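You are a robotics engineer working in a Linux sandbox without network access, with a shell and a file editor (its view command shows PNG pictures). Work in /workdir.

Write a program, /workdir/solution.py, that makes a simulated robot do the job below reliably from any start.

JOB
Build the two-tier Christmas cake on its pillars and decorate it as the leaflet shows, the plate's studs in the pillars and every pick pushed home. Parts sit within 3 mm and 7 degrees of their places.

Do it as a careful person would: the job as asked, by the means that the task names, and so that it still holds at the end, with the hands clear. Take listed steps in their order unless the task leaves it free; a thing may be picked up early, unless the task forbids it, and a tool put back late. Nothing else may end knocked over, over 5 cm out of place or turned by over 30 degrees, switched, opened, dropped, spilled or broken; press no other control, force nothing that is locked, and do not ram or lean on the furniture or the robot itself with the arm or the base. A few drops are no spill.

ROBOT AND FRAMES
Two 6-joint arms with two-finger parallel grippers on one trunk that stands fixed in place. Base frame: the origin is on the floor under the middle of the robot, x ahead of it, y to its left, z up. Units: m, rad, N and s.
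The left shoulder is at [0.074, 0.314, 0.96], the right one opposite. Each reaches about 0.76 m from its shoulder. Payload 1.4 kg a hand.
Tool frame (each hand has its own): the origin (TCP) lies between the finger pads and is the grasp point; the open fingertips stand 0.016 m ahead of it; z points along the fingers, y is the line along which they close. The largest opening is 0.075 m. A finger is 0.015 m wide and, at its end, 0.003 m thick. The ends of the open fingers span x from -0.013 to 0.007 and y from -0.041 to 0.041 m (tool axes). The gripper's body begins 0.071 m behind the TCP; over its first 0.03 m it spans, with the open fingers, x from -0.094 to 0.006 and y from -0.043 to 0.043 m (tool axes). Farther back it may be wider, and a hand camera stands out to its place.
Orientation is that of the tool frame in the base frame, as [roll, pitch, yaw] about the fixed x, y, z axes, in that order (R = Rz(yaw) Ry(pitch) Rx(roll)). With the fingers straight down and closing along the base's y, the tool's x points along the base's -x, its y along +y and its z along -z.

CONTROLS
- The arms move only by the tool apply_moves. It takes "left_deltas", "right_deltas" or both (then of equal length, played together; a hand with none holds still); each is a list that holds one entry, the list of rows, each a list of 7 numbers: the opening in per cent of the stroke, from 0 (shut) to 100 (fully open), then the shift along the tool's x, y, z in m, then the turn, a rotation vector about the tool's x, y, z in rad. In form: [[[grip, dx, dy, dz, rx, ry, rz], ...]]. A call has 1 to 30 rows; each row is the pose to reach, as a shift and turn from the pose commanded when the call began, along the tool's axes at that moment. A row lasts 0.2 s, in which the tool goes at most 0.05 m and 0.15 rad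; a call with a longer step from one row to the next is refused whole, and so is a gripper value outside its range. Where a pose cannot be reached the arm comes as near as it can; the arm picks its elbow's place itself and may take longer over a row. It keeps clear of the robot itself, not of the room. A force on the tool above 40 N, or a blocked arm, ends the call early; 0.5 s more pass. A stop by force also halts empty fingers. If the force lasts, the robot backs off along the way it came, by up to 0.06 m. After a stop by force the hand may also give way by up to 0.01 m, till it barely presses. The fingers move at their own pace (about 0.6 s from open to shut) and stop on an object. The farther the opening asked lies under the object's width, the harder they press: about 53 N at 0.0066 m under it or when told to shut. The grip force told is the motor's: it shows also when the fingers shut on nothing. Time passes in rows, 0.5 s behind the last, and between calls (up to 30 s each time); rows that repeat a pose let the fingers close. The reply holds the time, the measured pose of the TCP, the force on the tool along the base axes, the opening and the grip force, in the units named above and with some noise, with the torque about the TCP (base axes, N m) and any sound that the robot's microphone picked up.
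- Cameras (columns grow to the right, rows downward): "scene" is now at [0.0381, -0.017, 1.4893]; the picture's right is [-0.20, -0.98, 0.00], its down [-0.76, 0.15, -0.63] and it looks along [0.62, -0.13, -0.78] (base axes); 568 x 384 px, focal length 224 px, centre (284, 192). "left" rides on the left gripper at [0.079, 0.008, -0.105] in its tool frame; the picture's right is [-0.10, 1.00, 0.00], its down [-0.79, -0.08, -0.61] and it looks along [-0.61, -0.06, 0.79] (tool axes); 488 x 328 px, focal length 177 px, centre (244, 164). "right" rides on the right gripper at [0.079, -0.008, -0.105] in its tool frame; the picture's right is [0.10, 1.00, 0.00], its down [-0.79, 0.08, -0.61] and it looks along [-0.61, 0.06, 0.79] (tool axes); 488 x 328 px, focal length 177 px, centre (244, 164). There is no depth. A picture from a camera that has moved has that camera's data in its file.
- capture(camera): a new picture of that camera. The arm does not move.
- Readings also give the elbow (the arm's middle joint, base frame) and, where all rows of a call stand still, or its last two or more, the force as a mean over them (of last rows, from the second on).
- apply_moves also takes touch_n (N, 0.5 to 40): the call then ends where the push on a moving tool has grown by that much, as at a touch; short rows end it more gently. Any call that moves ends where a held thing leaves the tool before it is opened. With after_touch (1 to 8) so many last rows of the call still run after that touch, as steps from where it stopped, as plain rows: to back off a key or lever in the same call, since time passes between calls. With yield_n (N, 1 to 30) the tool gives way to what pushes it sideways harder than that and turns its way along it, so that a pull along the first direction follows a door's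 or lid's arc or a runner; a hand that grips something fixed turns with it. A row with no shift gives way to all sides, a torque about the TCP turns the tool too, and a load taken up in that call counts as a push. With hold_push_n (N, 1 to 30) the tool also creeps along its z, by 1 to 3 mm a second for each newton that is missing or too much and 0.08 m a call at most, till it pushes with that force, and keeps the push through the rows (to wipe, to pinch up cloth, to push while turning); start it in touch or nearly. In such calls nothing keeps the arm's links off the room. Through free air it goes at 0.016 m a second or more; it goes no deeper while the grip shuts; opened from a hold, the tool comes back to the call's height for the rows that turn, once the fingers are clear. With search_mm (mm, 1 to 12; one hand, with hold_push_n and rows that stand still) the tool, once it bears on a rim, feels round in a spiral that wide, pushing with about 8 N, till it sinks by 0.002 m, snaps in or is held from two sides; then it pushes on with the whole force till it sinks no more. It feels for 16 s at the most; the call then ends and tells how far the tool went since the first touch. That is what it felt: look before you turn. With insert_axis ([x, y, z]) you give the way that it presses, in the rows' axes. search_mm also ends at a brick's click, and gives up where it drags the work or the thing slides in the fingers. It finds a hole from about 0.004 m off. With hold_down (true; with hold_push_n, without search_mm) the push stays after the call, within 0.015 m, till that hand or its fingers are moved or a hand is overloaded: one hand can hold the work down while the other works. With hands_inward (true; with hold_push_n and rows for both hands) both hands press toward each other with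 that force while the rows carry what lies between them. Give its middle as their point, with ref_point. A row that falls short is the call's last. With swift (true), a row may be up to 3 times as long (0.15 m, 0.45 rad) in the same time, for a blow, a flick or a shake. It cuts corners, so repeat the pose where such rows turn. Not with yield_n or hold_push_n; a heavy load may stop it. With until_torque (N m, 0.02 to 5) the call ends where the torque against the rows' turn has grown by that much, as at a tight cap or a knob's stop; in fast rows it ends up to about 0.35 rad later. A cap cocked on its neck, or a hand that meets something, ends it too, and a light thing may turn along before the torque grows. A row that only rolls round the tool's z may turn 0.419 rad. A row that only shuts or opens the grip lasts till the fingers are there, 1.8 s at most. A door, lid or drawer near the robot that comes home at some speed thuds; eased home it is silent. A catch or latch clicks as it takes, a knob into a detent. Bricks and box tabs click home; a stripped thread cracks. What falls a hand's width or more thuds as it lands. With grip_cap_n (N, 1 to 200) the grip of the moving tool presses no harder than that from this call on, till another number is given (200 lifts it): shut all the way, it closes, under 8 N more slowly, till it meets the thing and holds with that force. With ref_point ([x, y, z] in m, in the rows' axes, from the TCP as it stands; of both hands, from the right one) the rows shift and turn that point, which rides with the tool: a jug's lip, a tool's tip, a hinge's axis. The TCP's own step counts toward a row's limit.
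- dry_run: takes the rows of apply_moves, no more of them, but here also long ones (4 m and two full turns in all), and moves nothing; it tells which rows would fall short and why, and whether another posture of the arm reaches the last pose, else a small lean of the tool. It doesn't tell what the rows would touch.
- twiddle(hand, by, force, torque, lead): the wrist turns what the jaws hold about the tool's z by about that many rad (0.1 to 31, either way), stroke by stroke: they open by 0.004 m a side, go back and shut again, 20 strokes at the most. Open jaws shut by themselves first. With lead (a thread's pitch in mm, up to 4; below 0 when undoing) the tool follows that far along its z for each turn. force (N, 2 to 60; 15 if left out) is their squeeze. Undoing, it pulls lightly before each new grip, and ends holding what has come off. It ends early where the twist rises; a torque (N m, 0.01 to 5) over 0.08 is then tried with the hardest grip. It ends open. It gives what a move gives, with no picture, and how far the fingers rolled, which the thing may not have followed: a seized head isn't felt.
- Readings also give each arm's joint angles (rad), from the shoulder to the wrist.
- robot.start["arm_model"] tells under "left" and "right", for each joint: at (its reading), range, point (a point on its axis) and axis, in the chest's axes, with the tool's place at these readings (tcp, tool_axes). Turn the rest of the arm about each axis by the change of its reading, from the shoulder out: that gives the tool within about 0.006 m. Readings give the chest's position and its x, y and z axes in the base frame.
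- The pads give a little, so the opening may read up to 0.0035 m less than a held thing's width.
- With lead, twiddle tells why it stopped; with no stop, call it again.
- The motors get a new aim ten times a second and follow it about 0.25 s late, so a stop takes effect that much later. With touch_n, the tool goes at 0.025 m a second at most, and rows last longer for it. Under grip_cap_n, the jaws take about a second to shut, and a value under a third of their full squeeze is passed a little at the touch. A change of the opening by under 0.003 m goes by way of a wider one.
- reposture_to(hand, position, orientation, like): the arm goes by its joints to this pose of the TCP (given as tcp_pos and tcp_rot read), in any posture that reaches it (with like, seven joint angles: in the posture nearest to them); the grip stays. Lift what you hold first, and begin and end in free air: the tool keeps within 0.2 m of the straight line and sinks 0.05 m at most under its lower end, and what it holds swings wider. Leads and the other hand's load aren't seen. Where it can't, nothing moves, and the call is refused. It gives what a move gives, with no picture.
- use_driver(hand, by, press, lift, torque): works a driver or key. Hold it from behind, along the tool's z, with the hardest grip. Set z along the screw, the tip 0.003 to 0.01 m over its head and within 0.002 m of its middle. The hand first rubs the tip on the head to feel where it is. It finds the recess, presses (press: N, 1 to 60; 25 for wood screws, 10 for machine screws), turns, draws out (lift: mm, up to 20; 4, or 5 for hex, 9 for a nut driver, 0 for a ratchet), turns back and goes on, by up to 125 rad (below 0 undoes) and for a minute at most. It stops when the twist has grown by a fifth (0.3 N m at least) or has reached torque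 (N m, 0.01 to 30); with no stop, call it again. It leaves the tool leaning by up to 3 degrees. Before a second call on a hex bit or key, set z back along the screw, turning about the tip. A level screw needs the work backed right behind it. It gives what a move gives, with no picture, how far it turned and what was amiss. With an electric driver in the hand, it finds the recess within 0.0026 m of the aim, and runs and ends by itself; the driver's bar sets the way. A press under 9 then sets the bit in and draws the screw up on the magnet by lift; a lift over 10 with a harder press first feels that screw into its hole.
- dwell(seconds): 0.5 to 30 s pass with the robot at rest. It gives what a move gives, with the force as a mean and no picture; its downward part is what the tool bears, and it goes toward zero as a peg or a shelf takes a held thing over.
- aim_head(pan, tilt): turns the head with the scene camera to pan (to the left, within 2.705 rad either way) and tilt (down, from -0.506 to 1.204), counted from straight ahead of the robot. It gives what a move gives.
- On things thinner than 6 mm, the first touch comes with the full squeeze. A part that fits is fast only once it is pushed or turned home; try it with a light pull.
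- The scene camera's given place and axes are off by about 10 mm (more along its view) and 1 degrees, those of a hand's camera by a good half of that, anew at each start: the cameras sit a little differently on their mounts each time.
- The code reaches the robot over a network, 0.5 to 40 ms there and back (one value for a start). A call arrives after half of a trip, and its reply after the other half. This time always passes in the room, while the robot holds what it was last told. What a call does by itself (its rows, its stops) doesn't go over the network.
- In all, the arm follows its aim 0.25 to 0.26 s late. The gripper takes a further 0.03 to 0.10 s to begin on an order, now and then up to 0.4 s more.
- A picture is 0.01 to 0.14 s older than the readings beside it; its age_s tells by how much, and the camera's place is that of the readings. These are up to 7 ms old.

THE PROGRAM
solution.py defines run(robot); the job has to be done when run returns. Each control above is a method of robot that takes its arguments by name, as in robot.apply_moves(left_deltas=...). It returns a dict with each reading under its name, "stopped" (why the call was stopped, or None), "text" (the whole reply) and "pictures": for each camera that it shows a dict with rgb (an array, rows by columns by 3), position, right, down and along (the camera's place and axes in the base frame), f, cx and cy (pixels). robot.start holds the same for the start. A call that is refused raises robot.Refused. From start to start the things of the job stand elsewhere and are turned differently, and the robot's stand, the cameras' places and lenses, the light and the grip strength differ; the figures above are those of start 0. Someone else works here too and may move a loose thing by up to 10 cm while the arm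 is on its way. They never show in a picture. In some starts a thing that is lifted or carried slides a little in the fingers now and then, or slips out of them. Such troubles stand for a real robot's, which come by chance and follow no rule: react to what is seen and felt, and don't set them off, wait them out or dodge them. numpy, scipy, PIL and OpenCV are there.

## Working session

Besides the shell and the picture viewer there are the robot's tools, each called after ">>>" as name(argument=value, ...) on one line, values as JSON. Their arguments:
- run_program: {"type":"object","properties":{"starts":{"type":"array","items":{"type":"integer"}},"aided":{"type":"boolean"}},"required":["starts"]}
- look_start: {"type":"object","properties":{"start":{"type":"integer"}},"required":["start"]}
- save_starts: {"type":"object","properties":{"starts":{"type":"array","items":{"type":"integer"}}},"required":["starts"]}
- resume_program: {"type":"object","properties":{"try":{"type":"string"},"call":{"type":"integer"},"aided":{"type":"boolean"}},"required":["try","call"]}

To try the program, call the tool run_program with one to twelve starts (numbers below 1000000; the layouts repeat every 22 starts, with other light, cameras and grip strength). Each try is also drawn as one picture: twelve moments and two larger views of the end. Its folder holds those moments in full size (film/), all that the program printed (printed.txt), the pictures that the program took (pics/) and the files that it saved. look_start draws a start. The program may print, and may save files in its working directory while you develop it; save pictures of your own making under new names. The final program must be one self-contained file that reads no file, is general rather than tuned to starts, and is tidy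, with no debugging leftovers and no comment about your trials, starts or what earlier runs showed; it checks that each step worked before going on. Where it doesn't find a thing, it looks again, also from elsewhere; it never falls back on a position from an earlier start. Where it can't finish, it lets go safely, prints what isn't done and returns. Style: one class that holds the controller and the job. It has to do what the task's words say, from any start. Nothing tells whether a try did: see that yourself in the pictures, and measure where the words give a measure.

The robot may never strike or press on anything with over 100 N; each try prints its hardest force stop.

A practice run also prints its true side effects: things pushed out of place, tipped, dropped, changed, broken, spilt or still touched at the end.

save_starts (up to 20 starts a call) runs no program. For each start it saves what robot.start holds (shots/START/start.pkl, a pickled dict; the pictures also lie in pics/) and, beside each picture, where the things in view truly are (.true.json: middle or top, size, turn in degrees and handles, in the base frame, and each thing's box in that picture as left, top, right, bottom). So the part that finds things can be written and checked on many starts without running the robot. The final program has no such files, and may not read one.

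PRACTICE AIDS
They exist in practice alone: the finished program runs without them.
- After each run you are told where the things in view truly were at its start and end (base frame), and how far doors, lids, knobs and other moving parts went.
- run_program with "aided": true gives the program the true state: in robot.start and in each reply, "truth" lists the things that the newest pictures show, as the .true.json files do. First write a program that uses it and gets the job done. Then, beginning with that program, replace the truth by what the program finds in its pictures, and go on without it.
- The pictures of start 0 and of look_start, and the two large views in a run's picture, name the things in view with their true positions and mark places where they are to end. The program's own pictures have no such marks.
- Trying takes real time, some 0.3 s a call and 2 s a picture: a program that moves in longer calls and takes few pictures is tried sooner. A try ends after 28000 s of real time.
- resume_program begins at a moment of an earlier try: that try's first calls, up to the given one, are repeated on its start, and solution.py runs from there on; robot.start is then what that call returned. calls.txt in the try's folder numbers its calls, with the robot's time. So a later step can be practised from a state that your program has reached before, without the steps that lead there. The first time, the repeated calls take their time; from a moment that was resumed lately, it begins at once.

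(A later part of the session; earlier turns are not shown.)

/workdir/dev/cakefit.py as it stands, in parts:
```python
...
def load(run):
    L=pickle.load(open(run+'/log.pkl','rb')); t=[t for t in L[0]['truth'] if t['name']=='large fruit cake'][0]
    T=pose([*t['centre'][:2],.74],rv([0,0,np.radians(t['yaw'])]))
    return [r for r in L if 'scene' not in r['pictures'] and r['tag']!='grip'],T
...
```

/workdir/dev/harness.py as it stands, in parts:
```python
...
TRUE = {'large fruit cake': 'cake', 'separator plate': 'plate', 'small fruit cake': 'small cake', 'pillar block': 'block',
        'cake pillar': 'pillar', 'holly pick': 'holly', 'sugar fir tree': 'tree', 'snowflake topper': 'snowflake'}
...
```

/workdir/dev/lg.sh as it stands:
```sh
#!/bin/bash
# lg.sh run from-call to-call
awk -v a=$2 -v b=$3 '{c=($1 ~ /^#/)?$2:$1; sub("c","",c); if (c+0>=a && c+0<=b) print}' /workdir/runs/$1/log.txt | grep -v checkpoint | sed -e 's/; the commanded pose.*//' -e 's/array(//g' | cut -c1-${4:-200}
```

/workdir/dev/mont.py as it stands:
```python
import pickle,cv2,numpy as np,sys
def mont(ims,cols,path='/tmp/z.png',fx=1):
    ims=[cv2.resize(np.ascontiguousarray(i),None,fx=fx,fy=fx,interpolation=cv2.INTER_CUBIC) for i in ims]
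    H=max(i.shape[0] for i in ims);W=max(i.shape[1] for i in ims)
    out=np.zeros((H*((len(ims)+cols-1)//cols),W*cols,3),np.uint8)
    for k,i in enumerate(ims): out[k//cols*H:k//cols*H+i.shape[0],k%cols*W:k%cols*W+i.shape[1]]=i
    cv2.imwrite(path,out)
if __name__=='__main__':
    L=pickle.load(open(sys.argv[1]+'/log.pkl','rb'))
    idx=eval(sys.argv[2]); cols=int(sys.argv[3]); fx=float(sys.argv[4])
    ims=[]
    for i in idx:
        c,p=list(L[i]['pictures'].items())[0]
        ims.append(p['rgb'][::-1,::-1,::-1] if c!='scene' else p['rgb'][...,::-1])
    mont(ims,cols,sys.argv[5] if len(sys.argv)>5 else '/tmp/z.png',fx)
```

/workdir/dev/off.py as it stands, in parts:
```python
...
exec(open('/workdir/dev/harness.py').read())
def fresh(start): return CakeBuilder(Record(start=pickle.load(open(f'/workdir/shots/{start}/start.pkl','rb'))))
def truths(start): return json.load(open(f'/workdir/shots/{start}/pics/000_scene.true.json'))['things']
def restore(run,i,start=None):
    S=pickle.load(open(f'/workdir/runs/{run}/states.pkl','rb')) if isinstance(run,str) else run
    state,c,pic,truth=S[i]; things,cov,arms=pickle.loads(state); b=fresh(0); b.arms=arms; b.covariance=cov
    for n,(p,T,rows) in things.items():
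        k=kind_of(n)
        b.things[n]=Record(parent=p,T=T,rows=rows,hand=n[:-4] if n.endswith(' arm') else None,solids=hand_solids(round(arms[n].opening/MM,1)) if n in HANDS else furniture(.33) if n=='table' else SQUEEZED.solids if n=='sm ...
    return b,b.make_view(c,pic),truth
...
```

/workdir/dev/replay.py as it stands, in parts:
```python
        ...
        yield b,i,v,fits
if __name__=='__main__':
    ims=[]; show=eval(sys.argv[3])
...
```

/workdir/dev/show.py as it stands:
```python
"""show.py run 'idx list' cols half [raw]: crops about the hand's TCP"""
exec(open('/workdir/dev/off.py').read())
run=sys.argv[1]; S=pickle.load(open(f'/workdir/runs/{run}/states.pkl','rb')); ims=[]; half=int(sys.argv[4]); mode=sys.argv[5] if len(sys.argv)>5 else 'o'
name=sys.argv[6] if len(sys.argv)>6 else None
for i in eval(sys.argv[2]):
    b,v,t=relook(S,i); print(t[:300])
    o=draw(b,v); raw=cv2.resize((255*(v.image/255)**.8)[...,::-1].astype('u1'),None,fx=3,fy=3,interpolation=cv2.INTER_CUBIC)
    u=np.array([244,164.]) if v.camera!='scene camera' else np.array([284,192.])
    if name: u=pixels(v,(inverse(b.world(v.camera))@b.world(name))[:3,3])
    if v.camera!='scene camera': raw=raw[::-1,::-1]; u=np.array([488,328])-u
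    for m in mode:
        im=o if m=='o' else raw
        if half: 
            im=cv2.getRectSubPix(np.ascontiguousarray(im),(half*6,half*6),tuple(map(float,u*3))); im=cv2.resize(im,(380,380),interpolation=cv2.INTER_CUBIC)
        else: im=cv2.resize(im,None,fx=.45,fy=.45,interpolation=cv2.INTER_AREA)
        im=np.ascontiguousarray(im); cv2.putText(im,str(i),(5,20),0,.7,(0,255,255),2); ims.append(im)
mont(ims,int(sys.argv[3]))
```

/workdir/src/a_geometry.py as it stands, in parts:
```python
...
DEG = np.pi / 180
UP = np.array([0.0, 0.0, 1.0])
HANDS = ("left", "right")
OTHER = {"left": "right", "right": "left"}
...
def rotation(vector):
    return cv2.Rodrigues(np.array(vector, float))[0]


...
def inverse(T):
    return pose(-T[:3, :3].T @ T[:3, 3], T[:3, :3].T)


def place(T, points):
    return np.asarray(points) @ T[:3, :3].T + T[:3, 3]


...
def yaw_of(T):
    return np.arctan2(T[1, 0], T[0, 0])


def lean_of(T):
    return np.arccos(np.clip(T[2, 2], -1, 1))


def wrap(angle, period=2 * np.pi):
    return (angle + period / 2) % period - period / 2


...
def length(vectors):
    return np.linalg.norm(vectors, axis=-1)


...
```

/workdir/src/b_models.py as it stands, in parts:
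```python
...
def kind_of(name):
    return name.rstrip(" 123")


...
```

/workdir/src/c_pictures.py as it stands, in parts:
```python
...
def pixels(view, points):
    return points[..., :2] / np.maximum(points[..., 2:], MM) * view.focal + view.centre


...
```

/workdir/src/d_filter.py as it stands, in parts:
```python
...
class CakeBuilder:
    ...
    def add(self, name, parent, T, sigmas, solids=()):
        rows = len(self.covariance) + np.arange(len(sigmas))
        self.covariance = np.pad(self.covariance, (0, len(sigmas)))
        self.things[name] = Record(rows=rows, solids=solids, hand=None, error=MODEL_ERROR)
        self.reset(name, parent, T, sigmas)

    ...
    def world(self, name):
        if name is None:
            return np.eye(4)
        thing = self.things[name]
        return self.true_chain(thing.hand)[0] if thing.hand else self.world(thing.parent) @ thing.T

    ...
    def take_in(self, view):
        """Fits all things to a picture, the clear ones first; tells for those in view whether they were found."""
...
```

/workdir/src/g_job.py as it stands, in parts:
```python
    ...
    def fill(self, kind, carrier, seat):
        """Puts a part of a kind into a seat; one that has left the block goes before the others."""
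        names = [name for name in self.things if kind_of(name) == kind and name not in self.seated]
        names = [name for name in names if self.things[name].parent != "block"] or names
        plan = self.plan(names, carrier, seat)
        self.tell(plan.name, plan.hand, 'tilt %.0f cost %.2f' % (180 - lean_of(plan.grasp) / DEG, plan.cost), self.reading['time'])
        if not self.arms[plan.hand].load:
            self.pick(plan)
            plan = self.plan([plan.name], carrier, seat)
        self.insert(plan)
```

```bash
cd /workdir && for s in 13 14; do echo "=== $s"; dev/lg.sh 032_start$s 215 320 210; done; grep -h "== holly. \?[0-9]* \(left\|right\)" runs/032_*/log.txt | awk '{print $4,$5,$6,$8}' | tr '\n' ';'
```

```text
=== 13
#67 c215 in hand 18.7 [-0.4 -0.2 -0.9 -0.5 -0.7 0.2] true [0.425, 0.227, 0.806] tilt 1 yaw -10.0 | est 0.4295 0.2312 0.8054 lean 0.3 yaw -10
#69 c221 tip [-0.2 -0.3 20.0] lean [-0.2 -1.3 0.1] [0.1, -0.2, -0.6] true [0.557, 0.046, 0.865] tilt 1 yaw 7.0 | est 0.5637 0.0502 0.8638 lean 1.4 yaw 8
#71 c224 tip [-0.4 -0.4 15.7] lean [-0.1 -1.1 0.1] [-3.7, 2.8, 0.2] true [0.557, 0.046, 0.861] tilt 2 yaw 7.0 | est 0.5638 0.0498 0.8596 lean 1.2 yaw 8
#73 c233 tip [-2.7 1.1 2.4] lean [0.3 0.7 0.1] [2.0, -0.4, -0.1] true [0.555, 0.047, 0.848] tilt 4 yaw 7.0 | est 0.5621 0.0508 0.8462 lean 0.6 yaw 8
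#75 c238 tip [-0.3 -0.3 3.9] lean [-0.1 0.1 0.2] [2.0, -0.4, 0.7] true [0.557, 0.046, 0.849] tilt 3 yaw 7.0 | est 0.5647 0.0496 0.8477 lean 0.1 yaw 8
#77 c246 tip [-1.1 1.3 -1.8] lean [0.3 0.3 0.1] [3.2, -1.2, 3.8] true [0.557, 0.047, 0.841] tilt 4 yaw 7.0 | est 0.5643 0.0511 0.8395 lean 0.3 yaw 8
#79 c249 tip [0.4 0.6 16.5] lean [0.3 0.2 -0.0] [-4.4, 0.9, -0.8] true [0.558, 0.047, 0.862] tilt 5 yaw 7.0 | est 0.5659 0.0504 0.8602 lean 0.3 yaw 8
#81 c252 tip [-0.4 0.2 12.0] lean [0.4 0.6 -0.1] [-0.2, 1.1, -1.3] true [0.557, 0.046, 0.858] tilt 5 yaw 7.0 | est 0.5654 0.0499 0.8558 lean 0.6 yaw 8
#83 c259 tip [-2.1 1.5 3.9] lean [0.5 0.7 -0.1] [4.4, -2.0, 0.3] true [0.556, 0.047, 0.85] tilt 5 yaw 7.0 | est 0.5637 0.0510 0.8477 lean 0.7 yaw 8
#85 c264 tip [-1.1 0.7 3.3] lean [0.5 0.6 -0.0] [2.2, -2.4, 0.7] true [0.557, 0.046, 0.849] tilt 4 yaw 7.0 | est 0.5648 0.0503 0.8472 lean 0.7 yaw 8
#87 c272 tip [-1.7 0.0 -1.8] lean [0.1 0.2 0.1] [2.8, -1.0, 3.9] true [0.557, 0.046, 0.841] tilt 4 yaw 7.0 | est 0.5645 0.0499 0.8394 lean 0.2 yaw 8
#89 c275 tip [-0.5 -0.2 16.9] lean [0.0 0.0 0.0] [-2.4, 1.1, -1.7] true [0.557, 0.046, 0.863] tilt 4 yaw 7.0 | est 0.5658 0.0498 0.8607 lean 0.1 yaw 8
#91 c278 tip [0.0 -1.0 13.7] lean [-0.0 -0.1 0.0] [-3.3, 1.3, -0.5] true [0.558, 0.045, 0.86] tilt 4 yaw 7.0 | est 0.5662 0.0491 0.8576 lean 0.2 yaw 8
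#93 c286 tip [-0.5 0.3 5.5] lean [0.3 0.3 0.2] [2.6, -1.3, -0.3] true [0.557, 0.046, 0.851] tilt 4 yaw 7.0 | est 0.5657 0.0502 0.8494 lean 0.4 yaw 8
#95 c295 tip [-0.2 -0.6 -1.1] lean [-0.2 -0.2 -0.1] [-0.5, -0.1, 1.0] true [0.557, 0.045, 0.844] tilt 4 yaw 6.0 | est 0.5661 0.0495 0.8427 lean 0.3 yaw 8
#99 c306 == TROUBLE the holly 3 is not seen where it should be 395.6
#99 c314 == holly 3 left tilt 29 cost 0.02 422.1
#102 c319 tip [-8.7 2.4 19.2] lean [8.3 16.6 -3.4] [3.2, -1.3, 0.5] true [0.553, 0.046, 0.863] tilt 21 yaw 8.0 | est 0.5623 0.0492 0.8588 lean 18.3 yaw 6
=== 14
#61 c215 at grasp [0.4 0.7 1.0 0.0 -0.1 -0.1]
#63 c219 in hand 19.1 [0.1 -2.2 0.1 -0.8 0.4 -0.0] true [0.469, 0.301, 0.805] tilt 0 yaw -76.0 | est 0.4579 0.2967 0.8043 lean 0.7 yaw -76
#65 c224 tip [-2.2 -0.2 20.1] lean [1.4 0.3 0.3] [-3.3, 2.2, -0.4] true [0.581, 0.044, 0.865] tilt 0 yaw -115.0 | est 0.5691 0.0377 0.8642 lean 1.4 yaw -115
#67 c227 tip [-1.3 1.1 15.0] lean [0.4 0.2 0.2] [-3.2, 3.8, -1.0] true [0.582, 0.042, 0.86] tilt 1 yaw -115.0 | est 0.5702 0.0362 0.8590 lean 0.3 yaw -115
#69 c235 tip [0.4 -5.5 -0.8] lean [-1.4 0.1 -0.0] [4.7, -1.9, 0.9] true [0.576, 0.043, 0.845] tilt 3 yaw -115.0 | est 0.5641 0.0372 0.8431 lean 1.4 yaw -116
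#71 c245 tip [2.0 -0.8 1.2] lean [-0.2 -0.3 -0.4] [0.7, 0.1, -1.2] true [0.579, 0.04, 0.847] tilt 2 yaw -115.0 | est 0.5674 0.0339 0.8452 lean 0.5 yaw -116
#73 c252 tip [1.3 2.7 0.3] lean [0.8 -0.0 -0.3] [-3.6, 1.6, -0.1] true [0.584, 0.039, 0.846] tilt 2 yaw -115.0 | est 0.5706 0.0329 0.8433 lean 0.9 yaw -116
#75 c255 tip [0.6 0.3 21.6] lean [0.6 0.1 -0.2] [-4.5, 3.0, 0.1] true [0.58, 0.041, 0.867] tilt 3 yaw -115.0 | est 0.5690 0.0346 0.8653 lean 0.6 yaw -116
#77 c258 tip [0.9 1.3 11.3] lean [-0.1 -0.0 -0.1] [-0.2, 0.0, -1.0] true [0.581, 0.041, 0.857] tilt 4 yaw -115.0 | est 0.5700 0.0339 0.8551 lean 0.3 yaw -116
#79 c264 tip [0.5 -0.5 5.1] lean [-0.2 0.1 0.0] [1.0, 0.5, -1.1] true [0.579, 0.041, 0.851] tilt 4 yaw -115.0 | est 0.5686 0.0349 0.8489 lean 0.3 yaw -116
#81 c273 tip [0.4 0.0 -1.7] lean [0.1 0.2 0.0] [3.2, -2.8, 3.4] true [0.579, 0.042, 0.841] tilt 4 yaw -115.0 | est 0.5688 0.0349 0.8387 lean 0.2 yaw -116
#85 c283 tip [0.4 -1.5 -1.8] lean [-23.0 -0.8 1.3] [-1.5, 0.3, 6.1] true [0.585, 0.039, 0.832] tilt 25 yaw -115.0 | est 0.5735 0.0331 0.8298 lean 23.0 yaw -114
#89 c294 == TROUBLE the holly 2 is not seen where it should be 407.6
#89 c302 == holly 2 left tilt 55 cost 0.00 433.4
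#94 c309 == TROUBLE the holly 2 is not seen where it should be 448.8
#94 c315 == holly 2 left tilt 55 cost 0.00 468.7
holly 3 right 35;holly 2 left 35;holly 1 left 15;holly 3 right 40;holly 3 right 40;holly 2 left 30;holly 1 left 30;holly 1 left 27;holly 1 left 27;holly 1 left 27;holly 3 right 45;holly 1 left 55;holly 2 left 35;holly 1 left 55;holly 2 left 50;holly 3 left 30;holly 3 left 29;holly 3 left 45;holly 3 left 45;holly 3 left 40;holly 2 left 30;holly 2 left 30;holly 2 left 55;holly 2 left 55;holly 3 right 35;holly 2 right 45;holly 1 left 50;holly 3 right 35;holly 3 right 40;holly 2 left 50;holly 1 left 40;holly 3 right 40;holly 3 right 40;holly 3 right 40;holly 3 right 40;holly 1 left 50;holly 2 left 25;holly 3 left 25;holly 3 left 25;holly 3 right 40;holly 3 right 40;holly 2 right 50;holly 1 left 45;holly 3 left 30;holly 3 right 45;holly 1 left 50;holly 2 left 35;holly 2 left 35;holly 2 left 35;holly 2 left 35;holly 3 right 50;holly 1 left 40;holly 2 left 30;
```

```bash
cd /workdir && python3 dev/show.py 032_start4 '[76,77,80,81,84,85]' 4 45 ro 'holly 3' | cut -c1-260
```

```text
#76 left left:116/0.98/0.1 ALL:509/0.92/1.2 cake:263/0.95/1.7 smallcake:33/0.74/1.2 plate:59/1.00/0.9 tree:58/0.98/0.2 holly1:30/0.90/0.2 holly2:71/0.76/1.2 holly3:60/0.85/1.3
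#77 right right:130/0.74/0.3 ALL:795/0.84/0.7 cake:225/0.98/0.7 block:162/0.76/0.7 smallcake:106/0.80/0.3 plate:96/0.85/1.1 tree:16/0.83/0.4 snowflake:31/0.61/0.4! holly1:23/0.43/0.4! holly2:17/0.59/0.2! holly3:25/0.24/2.0! pillar1:41/0.93/0.6 pillar2:40/0.82/
#80 left left:118/0.97/0.1 ALL:544/0.92/1.0 cake:283/0.95/1.5 smallcake:36/0.72/1.1 plate:61/0.97/0.6 tree:61/0.98/0.7 holly1:30/0.90/0.1 holly2:74/0.82/1.2 holly3:60/0.93/0.5
#81 right right:130/0.69/0.2 ALL:785/0.84/0.3 cake:223/0.96/0.8 block:165/0.74/0.4 smallcake:105/0.76/0.4 plate:96/0.90/0.7 tree:8/1.00/0.3 snowflake:31/0.65/0.3! holly1:23/0.48/0.4! holly2:19/0.64/0.1! holly3:26/0.15/0.2! pillar1:36/0.95/0.2 pillar2:40/0.93/0
#84 left left:118/0.96/0.2 ALL:569/0.91/1.2 cake:316/0.94/1.5 smallcake:33/0.74/0.8 plate:61/0.95/0.9 tree:64/0.97/0.4 holly1:28/0.89/0.3 holly2:72/0.82/0.9 holly3:60/0.92/0.4
#85 right right:130/0.75/0.4 ALL:755/0.83/0.7 cake:216/0.97/1.0 block:164/0.76/0.5 smallcake:105/0.73/0.4 plate:95/0.89/0.7 tree:9/0.77/0.4 snowflake:31/0.65/0.3! holly1:23/0.57/0.2! holly3:26/0.08/0.8! pillar1:29/0.83/0.4 pillar2:36/0.90/0.5 pillar3:40/0.93/0
```

View /tmp/z.png

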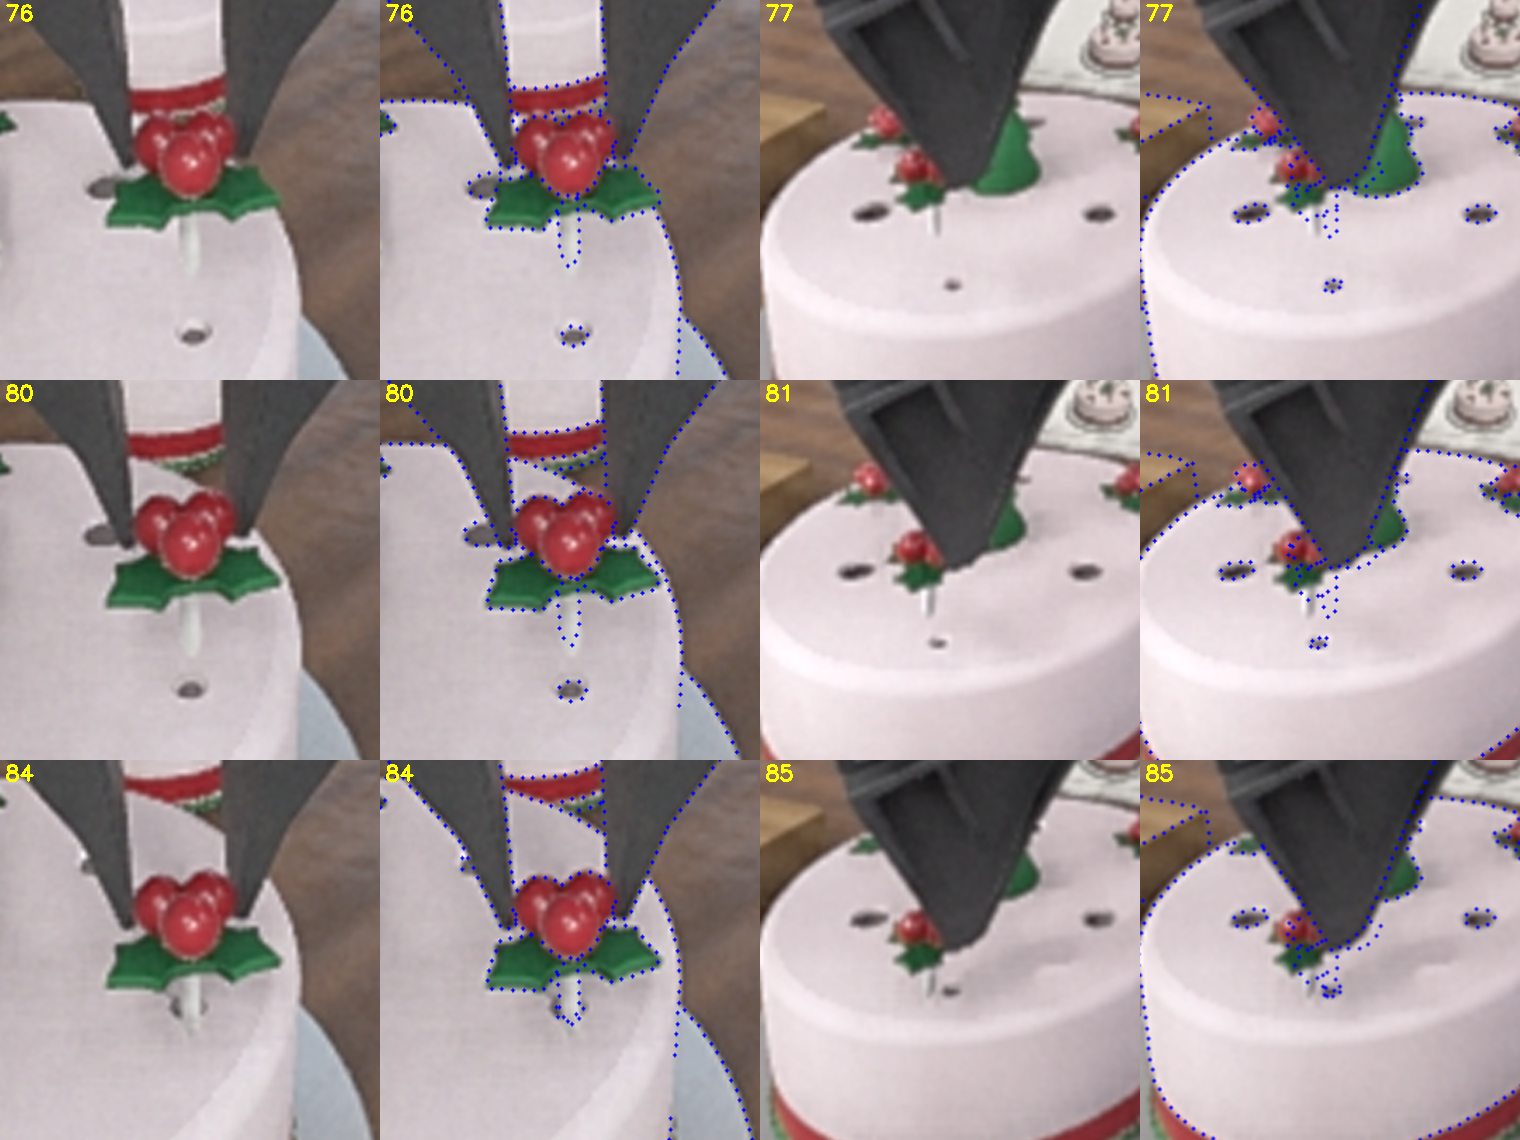

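```bash
cd /workdir && cat > dev/relerr.py <<'E'
exec(open('/workdir/dev/off.py').read())
def tru(truth,b,name):
    T=b.world(name); c=[t for t in truth or [] if name.startswith(TRUE.get(t['name'],'?'))]
    return min(c,key=lambda t:length(np.array(t['centre'])-T[:3,3])) if c else None
def err(b,truth,name,hand,carrier='cake'):
    t,c=tru(truth,b,name),tru(truth,b,carrier)
    if not t or not c: return None
    def mid(n): P=np.vstack([x.points for x in b.things[n].solids]); return place(b.world(n),(P.max(0)+P.min(0))/2)
    dy=wrap(c['yaw']*DEG-yaw_of(b.world(carrier)),120*DEG) if carrier=='cake' else 0
    e=mid(name)-mid(carrier)-rotation(-dy*UP)@(np.array(t['centre'])-c['centre'])
    y=b.world(hand)[:3,1]; f=np.array([y[1],-y[0],0]); f/=length(f)
    return np.array([e@f,e@np.cross(UP,f),e[2]])*1e3,t['tilt'],lean_of(b.world(name))/DEG
if __name__=='__main__' and len(sys.argv)>1:
  for run in sys.argv[1:]:
    S=pickle.load(open(f'/workdir/runs/{run}/states.pkl','rb')); L=open(f'/workdir/runs/{run}/fits.txt').read().splitlines(); done=set()
    for i in range(len(S)-2):
        arms=pickle.loads(S[i][0])[2]; h=S[i][1]
        if h in HANDS and arms[h].load and S[i+1][1]==OTHER[h] and arms[h].load not in done and kind_of(arms[h].load) in('holly','tree'):
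            n=arms[h].load; done.add(n); o=[]
            for k in (i,i+2,i+4,i+6):
                if k+1<len(S):
                    b,v,t=restore(S,k); r=err(b,S[min(k,i+5)][3] if k==i else S[k-1][3],n,h) if k==i else None
                    if k>i:
                        arms2=pickle.loads(S[k-1][0])[2]
                        b,v,t=restore(S,k-1); b.take_in(v); r=err(b,t,n,h)
                    tag=n.replace(' ','')+':'; sup=[w[len(tag):] for w in L[k-1].split() if w.startswith(tag)] if k>i else ''
                    if r: o.append('%s %d/%.0f %s'%(*r,sup[-1] if sup else ''))
            print(run[4:],n,h,'tilt %.0f'%(180-lean_of(b.world(h))/DEG),'#%d'%i,' | '.join(o),flush=True)
E
(python3 dev/relerr.py 032_start{0,1,3,4,5,6} > /tmp/p1.txt & python3 dev/relerr.py 032_start{8,12,13,14,17,21} > /tmp/p2.txt; wait); cat /tmp/p1.txt /tmp/p2.txt
```

```text
Traceback (most recent call last):
  File "/workdir/dev/relerr.py", line 25, in <module>
    b,v,t=restore(S,k-1); b.take_in(v); r=err(b,t,n,h)
                          ~~~~~~~~~^^^
  File "cls", line 262, in take_in
  File "cls", line 253, in align
AttributeError: 'CakeBuilder' object has no attribute 'notes'
Traceback (most recent call last):
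  File "/workdir/dev/relerr.py", line 25, in <module>
    b,v,t=restore(S,k-1); b.take_in(v); r=err(b,t,n,h)
                          ~~~~~~~~~^^^
  File "cls", line 262, in take_in
  File "cls", line 253, in align
AttributeError: 'CakeBuilder' object has no attribute 'notes'
```

```bash
cd /workdir && sed -i 's/^def fresh(start): return CakeBuilder/CakeBuilder.notes=""\ndef fresh(start): return CakeBuilder/' dev/off.py && (python3 dev/relerr.py 032_start{0,1,3,4,5,6} > /tmp/p1.txt & python3 dev/relerr.py 032_start{8,12,13,14,17,21} > /tmp/p2.txt; wait); cat /tmp/p1.txt /tmp/p2.txt
```

```text
start0 tree left tilt 29 #9 [1.8 -2.4 2.6] 1/0  | [0.3 0.7 0.0] 1/1 22/1.00/1.2 | [0.3 0.2 -0.0] 0/0 22/0.91/0.8 | [0.2 0.1 0.2] 0/0 23/0.87/0.9
start0 holly 3 right tilt 35 #30 [-0.8 -3.1 -2.7] 2/1  | [0.4 -0.4 -0.8] 2/1 31/0.62/1.0 | [-0.4 0.2 -0.6] 2/1 29/0.52/0.4 | [-0.9 -0.3 -1.0] 2/1 28/0.68/0.6
start0 holly 2 left tilt 37 #58 [2.4 0.4 -0.8] 2/1  | [1.2 0.4 -0.8] 2/0 30/0.64/1.0 | [0.9 0.3 -0.5] 2/0 28/0.58/0.3 | [1.5 -0.5 -0.2] 2/0 27/0.53/0.3
start0 holly 1 left tilt 9 #79 [5.2 -1.6 -0.3] 4/0  | [4.6 0.9 -1.6] 4/2 28/0.29/1.2! | [5.2 0.6 -1.6] 6/0 29/0.24/1.6! | [6.1 1.1 -2.2] 7/1 31/0.17/0.7!
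start1 tree left tilt 40 #9 [1.4 1.6 5.1] 1/0  | [-0.3 0.5 0.7] 1/0 17/0.88/0.7 | [-0.3 0.5 0.1] 1/0 17/0.88/0.4 | [-0.6 0.2 0.8] 1/0 17/0.82/0.4
start1 holly 3 right tilt 43 #34 [-0.0 -1.7 -2.2] 1/1  | [-0.2 -0.4 -0.2] 1/0 34/0.75/1.3 | [-0.0 -0.6 -0.4] 1/0 29/0.92/0.6 | [0.3 -0.9 -0.7] 1/0 27/0.88/0.4
start1 holly 2 left tilt 31 #60 [1.2 -0.5 0.4] 1/0  | [0.1 1.2 -0.7] 1/1 28/0.47/1.1! | [-0.0 0.1 -0.9] 2/0 27/0.45/0.7! | [0.7 0.6 -0.7] 2/0 28/0.47/0.4!
start1 holly 1 left tilt 27 #78 [3.3 0.1 0.9] 2/0  | [3.1 0.5 -1.4] 2/1 28/0.39/1.5! | [3.6 0.1 -1.2] 3/1 29/0.39/1.7! | [4.1 0.3 -1.7] 4/1 31/0.29/0.5!
start3 tree left tilt 38 #9 [2.3 -0.4 1.1] 1/0  | [0.3 0.6 -0.1] 1/1 18/0.85/1.7 | [0.4 0.6 0.2] 2/1 17/0.88/0.5 | [-0.5 0.3 -0.1] 2/2 
start4 tree left tilt 33 #9 [0.5 -3.1 2.2] 2/1  | [-0.2 0.6 0.8] 2/1 17/0.88/0.4 | [-0.9 0.6 0.4] 1/1 17/0.82/0.4 | [-0.1 0.8 0.7] 2/1 18/0.96/0.7
start4 holly 1 left tilt 52 #31 [1.7 -0.9 2.4] 1/0  | [0.9 1.2 0.7] 1/1 18/0.63/0.7 | [0.4 1.1 0.1] 0/0 17/0.49/0.5! | [0.6 1.0 0.1] 1/0 17/0.43/0.5!
start4 holly 2 left tilt 28 #51 [1.2 -0.5 1.8] 1/0  | [0.5 0.8 -0.6] 1/1 18/0.65/1.0 | [0.3 1.2 -1.6] 2/0 19/0.73/0.6 | [0.1 0.5 -0.7] 3/0 19/0.77/0.4
start4 holly 3 left tilt 22 #76 [4.6 -1.1 0.7] 1/0  | [5.2 0.5 -1.6] 1/3 25/0.24/2.0! | [5.5 0.4 -1.9] 3/1 27/0.15/0.7! | [6.5 0.5 -1.8] 4/1 26/0.15/0.2!
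start5 tree left tilt 46 #9 [2.9 2.2 3.8] 2/0  | [0.8 0.8 0.3] 2/1 26/0.97/1.3 | [0.7 0.9 0.1] 0/0 25/1.00/1.0 | [1.0 0.6 0.6] 0/1 25/0.92/0.8
start5 holly 2 right tilt 54 #38 [-0.2 -2.0 -3.6] 1/1  | [0.5 -0.1 -0.8] 1/2 17/0.24/0.6! | [0.4 -0.1 -0.6] 3/0 13/0.31/0.2! | [0.6 -0.2 -1.3] 4/0 13/0.37/0.9!
start5 holly 1 left tilt 47 #56 [2.3 -0.9 1.3] 0/0  | [0.8 -0.1 0.1] 0/1 28/0.74/1.3 | [-0.2 0.4 -0.4] 1/1 26/0.73/0.7 | [0.2 0.4 0.4] 1/0 26/0.65/0.6
start5 holly 3 left tilt 31 #74 [3.3 0.1 1.4] 0/0  | [0.6 1.2 0.5] 0/1 27/0.74/2.0 | [0.3 1.2 0.2] 1/0 25/0.52/0.4 | [0.5 0.8 -0.2] 0/0 26/0.53/0.5
start6 tree left tilt 55 #9 [-0.5 0.4 1.9] 2/0  | [0.9 0.4 -0.1] 2/2 16/1.00/0.8 | [0.4 0.4 0.2] 1/1 16/1.00/0.2 | [0.7 -0.1 0.6] 1/0 15/1.00/0.4
start6 holly 3 right tilt 48 #27 [2.3 -1.5 -1.3] 1/0  | [0.3 0.2 0.1] 1/2 29/0.70/1.9 | [0.3 -0.3 -0.5] 1/0 27/0.68/0.4 | [0.1 -0.0 -0.6] 2/0 25/0.69/0.5
start6 holly 1 left tilt 51 #45 [2.3 1.0 1.7] 1/1  | [1.5 0.3 0.2] 1/1 21/0.59/1.2 | [1.1 -0.2 -0.4] 1/0 20/0.64/0.6 | [1.0 0.4 -0.4] 1/1 20/0.61/0.5
start6 holly 2 left tilt 34 #78 [1.3 3.6 3.7] 2/1  | [1.1 1.3 -0.4] 2/1 30/0.48/1.6! | [1.4 1.1 0.2] 1/1 30/0.47/1.4! | [0.4 0.6 0.0] 1/1 29/0.70/0.9
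start8 tree left tilt 44 #10 [-1.8 -1.7 3.2] 0/1  | [-0.2 1.0 0.5] 0/0 16/0.90/0.9 | [-0.3 0.8 0.4] 1/0 16/0.89/0.6 | [-0.8 0.5 0.4] 1/0 16/0.81/0.4
start8 holly 3 right tilt 52 #30 [1.3 -0.0 -4.8] 3/1  | [2.7 1.0 -0.7] 3/2 18/0.44/0.9! | [1.4 0.3 -0.7] 2/1 17/0.55/1.2 | [1.2 0.0 -0.6] 1/0 15/0.56/1.1
start8 holly 1 left tilt 41 #49 [2.3 -0.3 -0.1] 1/0  | [0.9 0.3 -0.5] 1/1 31/0.79/1.4 | [0.7 0.2 -0.1] 0/1 29/0.60/0.4 | [0.4 0.7 -0.4] 0/0 27/0.62/0.7
start8 holly 2 left tilt 29 #67 [1.7 -0.2 2.1] 2/0  | [0.9 0.2 0.1] 2/1 29/0.41/0.8! | [1.3 0.3 -0.6] 1/0 29/0.51/0.7 | [0.5 0.6 0.5] 1/0 28/0.62/0.4
start12 tree left tilt 51 #10 [2.4 -0.3 4.2] 2/0  | [0.1 0.3 0.5] 2/1 18/1.00/0.4 | [-0.3 0.9 -0.1] 1/0 18/1.00/0.1 | [0.7 0.3 -0.1] 1/0 18/1.00/0.1
start12 holly 3 right tilt 47 #30 [0.7 -4.0 -3.4] 3/1  | [0.9 -0.5 -0.4] 3/1 21/0.56/1.9 | [0.5 0.1 -0.6] 2/0 19/0.74/1.3 | [0.4 0.1 0.1] 1/1 19/0.66/0.7
start12 holly 1 left tilt 57 #48 [2.5 0.4 1.1] 1/0  | [2.0 0.3 -0.2] 1/0 15/0.42/0.3! | [2.0 0.4 -0.4] 1/0 15/0.50/0.6! | [1.2 0.8 -0.7] 1/0 15/0.58/0.5
start12 holly 2 left tilt 34 #66 [4.0 1.0 0.0] 0/0  | [1.2 1.0 0.0] 0/1 28/0.64/2.1 | [1.2 1.5 0.7] 1/1 27/0.72/0.6 | [0.4 1.6 -0.0] 2/1 29/0.68/0.8
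start13 tree left tilt 46 #9 [1.0 -2.2 1.5] 0/0  | [0.5 -0.0 -0.2] 0/0 17/0.94/0.8 | [0.3 0.6 0.5] 1/0 17/0.93/0.3 | [1.1 0.1 1.7] 0/0 16/0.94/0.7
start13 holly 1 left tilt 59 #27 [3.2 -0.1 0.0] 3/0  | [2.4 -0.5 -1.2] 3/1 18/0.17/0.3! | [2.5 -0.3 -0.4] 4/0 16/0.19/0.4! | [2.5 -0.6 -1.0] 4/0 16/0.19/0.3!
start13 holly 2 left tilt 52 #47 [1.5 2.3 0.7] 1/0  | [1.4 0.3 -0.1] 1/1 22/0.60/0.7 | [1.0 -0.3 0.2] 1/1 22/0.44/0.7! | [1.3 -0.8 -0.3] 2/0 22/0.62/0.6
start13 holly 3 left tilt 26 #67 [5.4 -0.1 -0.6] 1/0  | [4.8 -0.1 -1.5] 1/1 26/0.08/0.6! | [4.7 -0.3 -1.8] 2/1 26/0.23/0.8! | [4.8 -0.1 -2.2] 4/1 26/0.16/0.1!
start14 tree left tilt 33 #9 [4.5 1.5 4.1] 5/0  | [1.1 0.1 -0.2] 5/2  | [0.4 0.5 0.6] 4/1  | [0.4 -0.1 0.6] 3/1 
start14 holly 3 left tilt 41 #39 [2.6 -2.7 1.3] 1/0  | [2.1 -0.4 -1.2] 1/0  | [1.9 -0.5 -1.0] 1/1  | [2.5 -0.5 -1.7] 1/0 
start14 holly 2 left tilt 27 #63 [3.7 -1.5 -0.2] 0/0  | [4.1 -0.6 -1.3] 0/1  | [3.8 -0.1 -1.5] 1/0  | [3.6 -0.1 -2.4] 3/1 
start17 tree left tilt 50 #10 [0.8 -1.5 4.7] 1/0  | [-0.2 0.2 0.7] 1/0 16/0.94/0.7 | [0.6 0.3 0.1] 1/0 16/0.96/0.6 | [0.4 0.4 0.8] 1/0 15/1.00/0.5
start17 holly 2 right tilt 47 #33 [-0.9 -3.5 -2.2] 1/1  | [0.4 -0.7 -0.0] 1/1 27/0.70/1.9 | [0.5 -0.3 0.0] 1/0 25/0.71/0.4 | [2.0 -0.3 2.7] 0/0 20/0.75/1.4
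start17 holly 1 left tilt 50 #51 [2.4 -0.8 1.3] 1/0  | [1.5 0.4 0.3] 1/0 30/0.51/1.5 | [1.6 0.2 0.2] 0/0 28/0.63/0.4 | [1.7 0.1 0.4] 0/0 28/0.59/0.5
start17 holly 3 right tilt 36 #69 [1.3 -1.1 -1.9] 4/0  | [0.3 0.2 -0.3] 4/0 30/0.55/0.9 | [0.2 0.1 -0.8] 4/1 28/0.63/0.5 | [-0.4 0.0 -0.5] 3/1 25/0.80/0.4
start21 tree left tilt 50 #9 [2.6 1.4 3.7] 1/0  | [1.0 -0.2 0.2] 1/1 17/0.85/0.1 | [0.4 0.5 -0.2] 0/0 16/0.86/0.3 | [-0.1 -0.2 -0.3] 1/0 16/0.81/0.7
start21 holly 3 right tilt 44 #31 [1.7 -1.7 -1.7] 2/0  | [0.8 -1.1 -0.2] 2/0 30/0.70/1.8 | [0.7 -0.3 -0.3] 2/0 29/0.67/0.9 | [0.4 -0.8 -0.8] 2/1 23/0.78/0.5
start21 holly 2 left tilt 54 #49 [1.7 -1.7 -1.2] 2/0  | [0.4 -0.1 -0.9] 2/0 27/0.74/0.7 | [0.1 -0.5 0.0] 2/0 26/0.77/0.4 | [0.6 -0.3 -0.5] 2/0 19/0.79/0.3
start21 holly 1 left tilt 41 #67 [3.1 -0.3 0.1] 2/1  | [2.7 -0.5 -0.6] 2/2 20/0.45/0.8! | [2.9 0.0 -0.2] 1/0 18/0.30/1.2! | [2.4 -0.6 -0.5] 0/1 18/0.27/1.2!
```

```bash
cd /workdir && cat > /tmp/a.py <<'E'
exec(open('/workdir/dev/off.py').read())
ims=[]
for run,i,n in (('0',81,'holly 1'),('1',80,'holly 1'),('4',78,'holly 3'),('13',69,'holly 3'),('5',40,'holly 2'),('21',69,'holly 1'),('12',50,'holly 1'),('8',32,'holly 3'),('14',11,'tree'),('17',12,'tree')):
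    S=pickle.load(open(f'/workdir/runs/032_start{run}/states.pkl','rb')); row=[]
    for k in (i,i+1):
        b,v,t=restore(S,k); b.take_in(v)
        u=pixels(v,place(inverse(b.world(v.camera))@b.world(n),[0,0,-.008])); h=22
        p=cv2.getRectSubPix(v.image,(2*h,2*h),tuple(map(float,u)))[::-1,::-1]
        w=(p[...,0]-p[...,1])/(p[...,0]+p[...,1]+1); m=np.median(w)
        w2=(p[...,0]+p[...,2]-2*p[...,1])/(p.sum(-1)+1); m2=np.median(w2)
        for q in (p[...,::-1],np.dstack([128+(w2-m2)*2500]*3)):
            ims.append(cv2.resize(np.clip(q,0,255).astype('u1'),(190,190),interpolation=cv2.INTER_CUBIC))
mont(ims,8)
E
python3 /tmp/a.py
```

```text
(no output)
```

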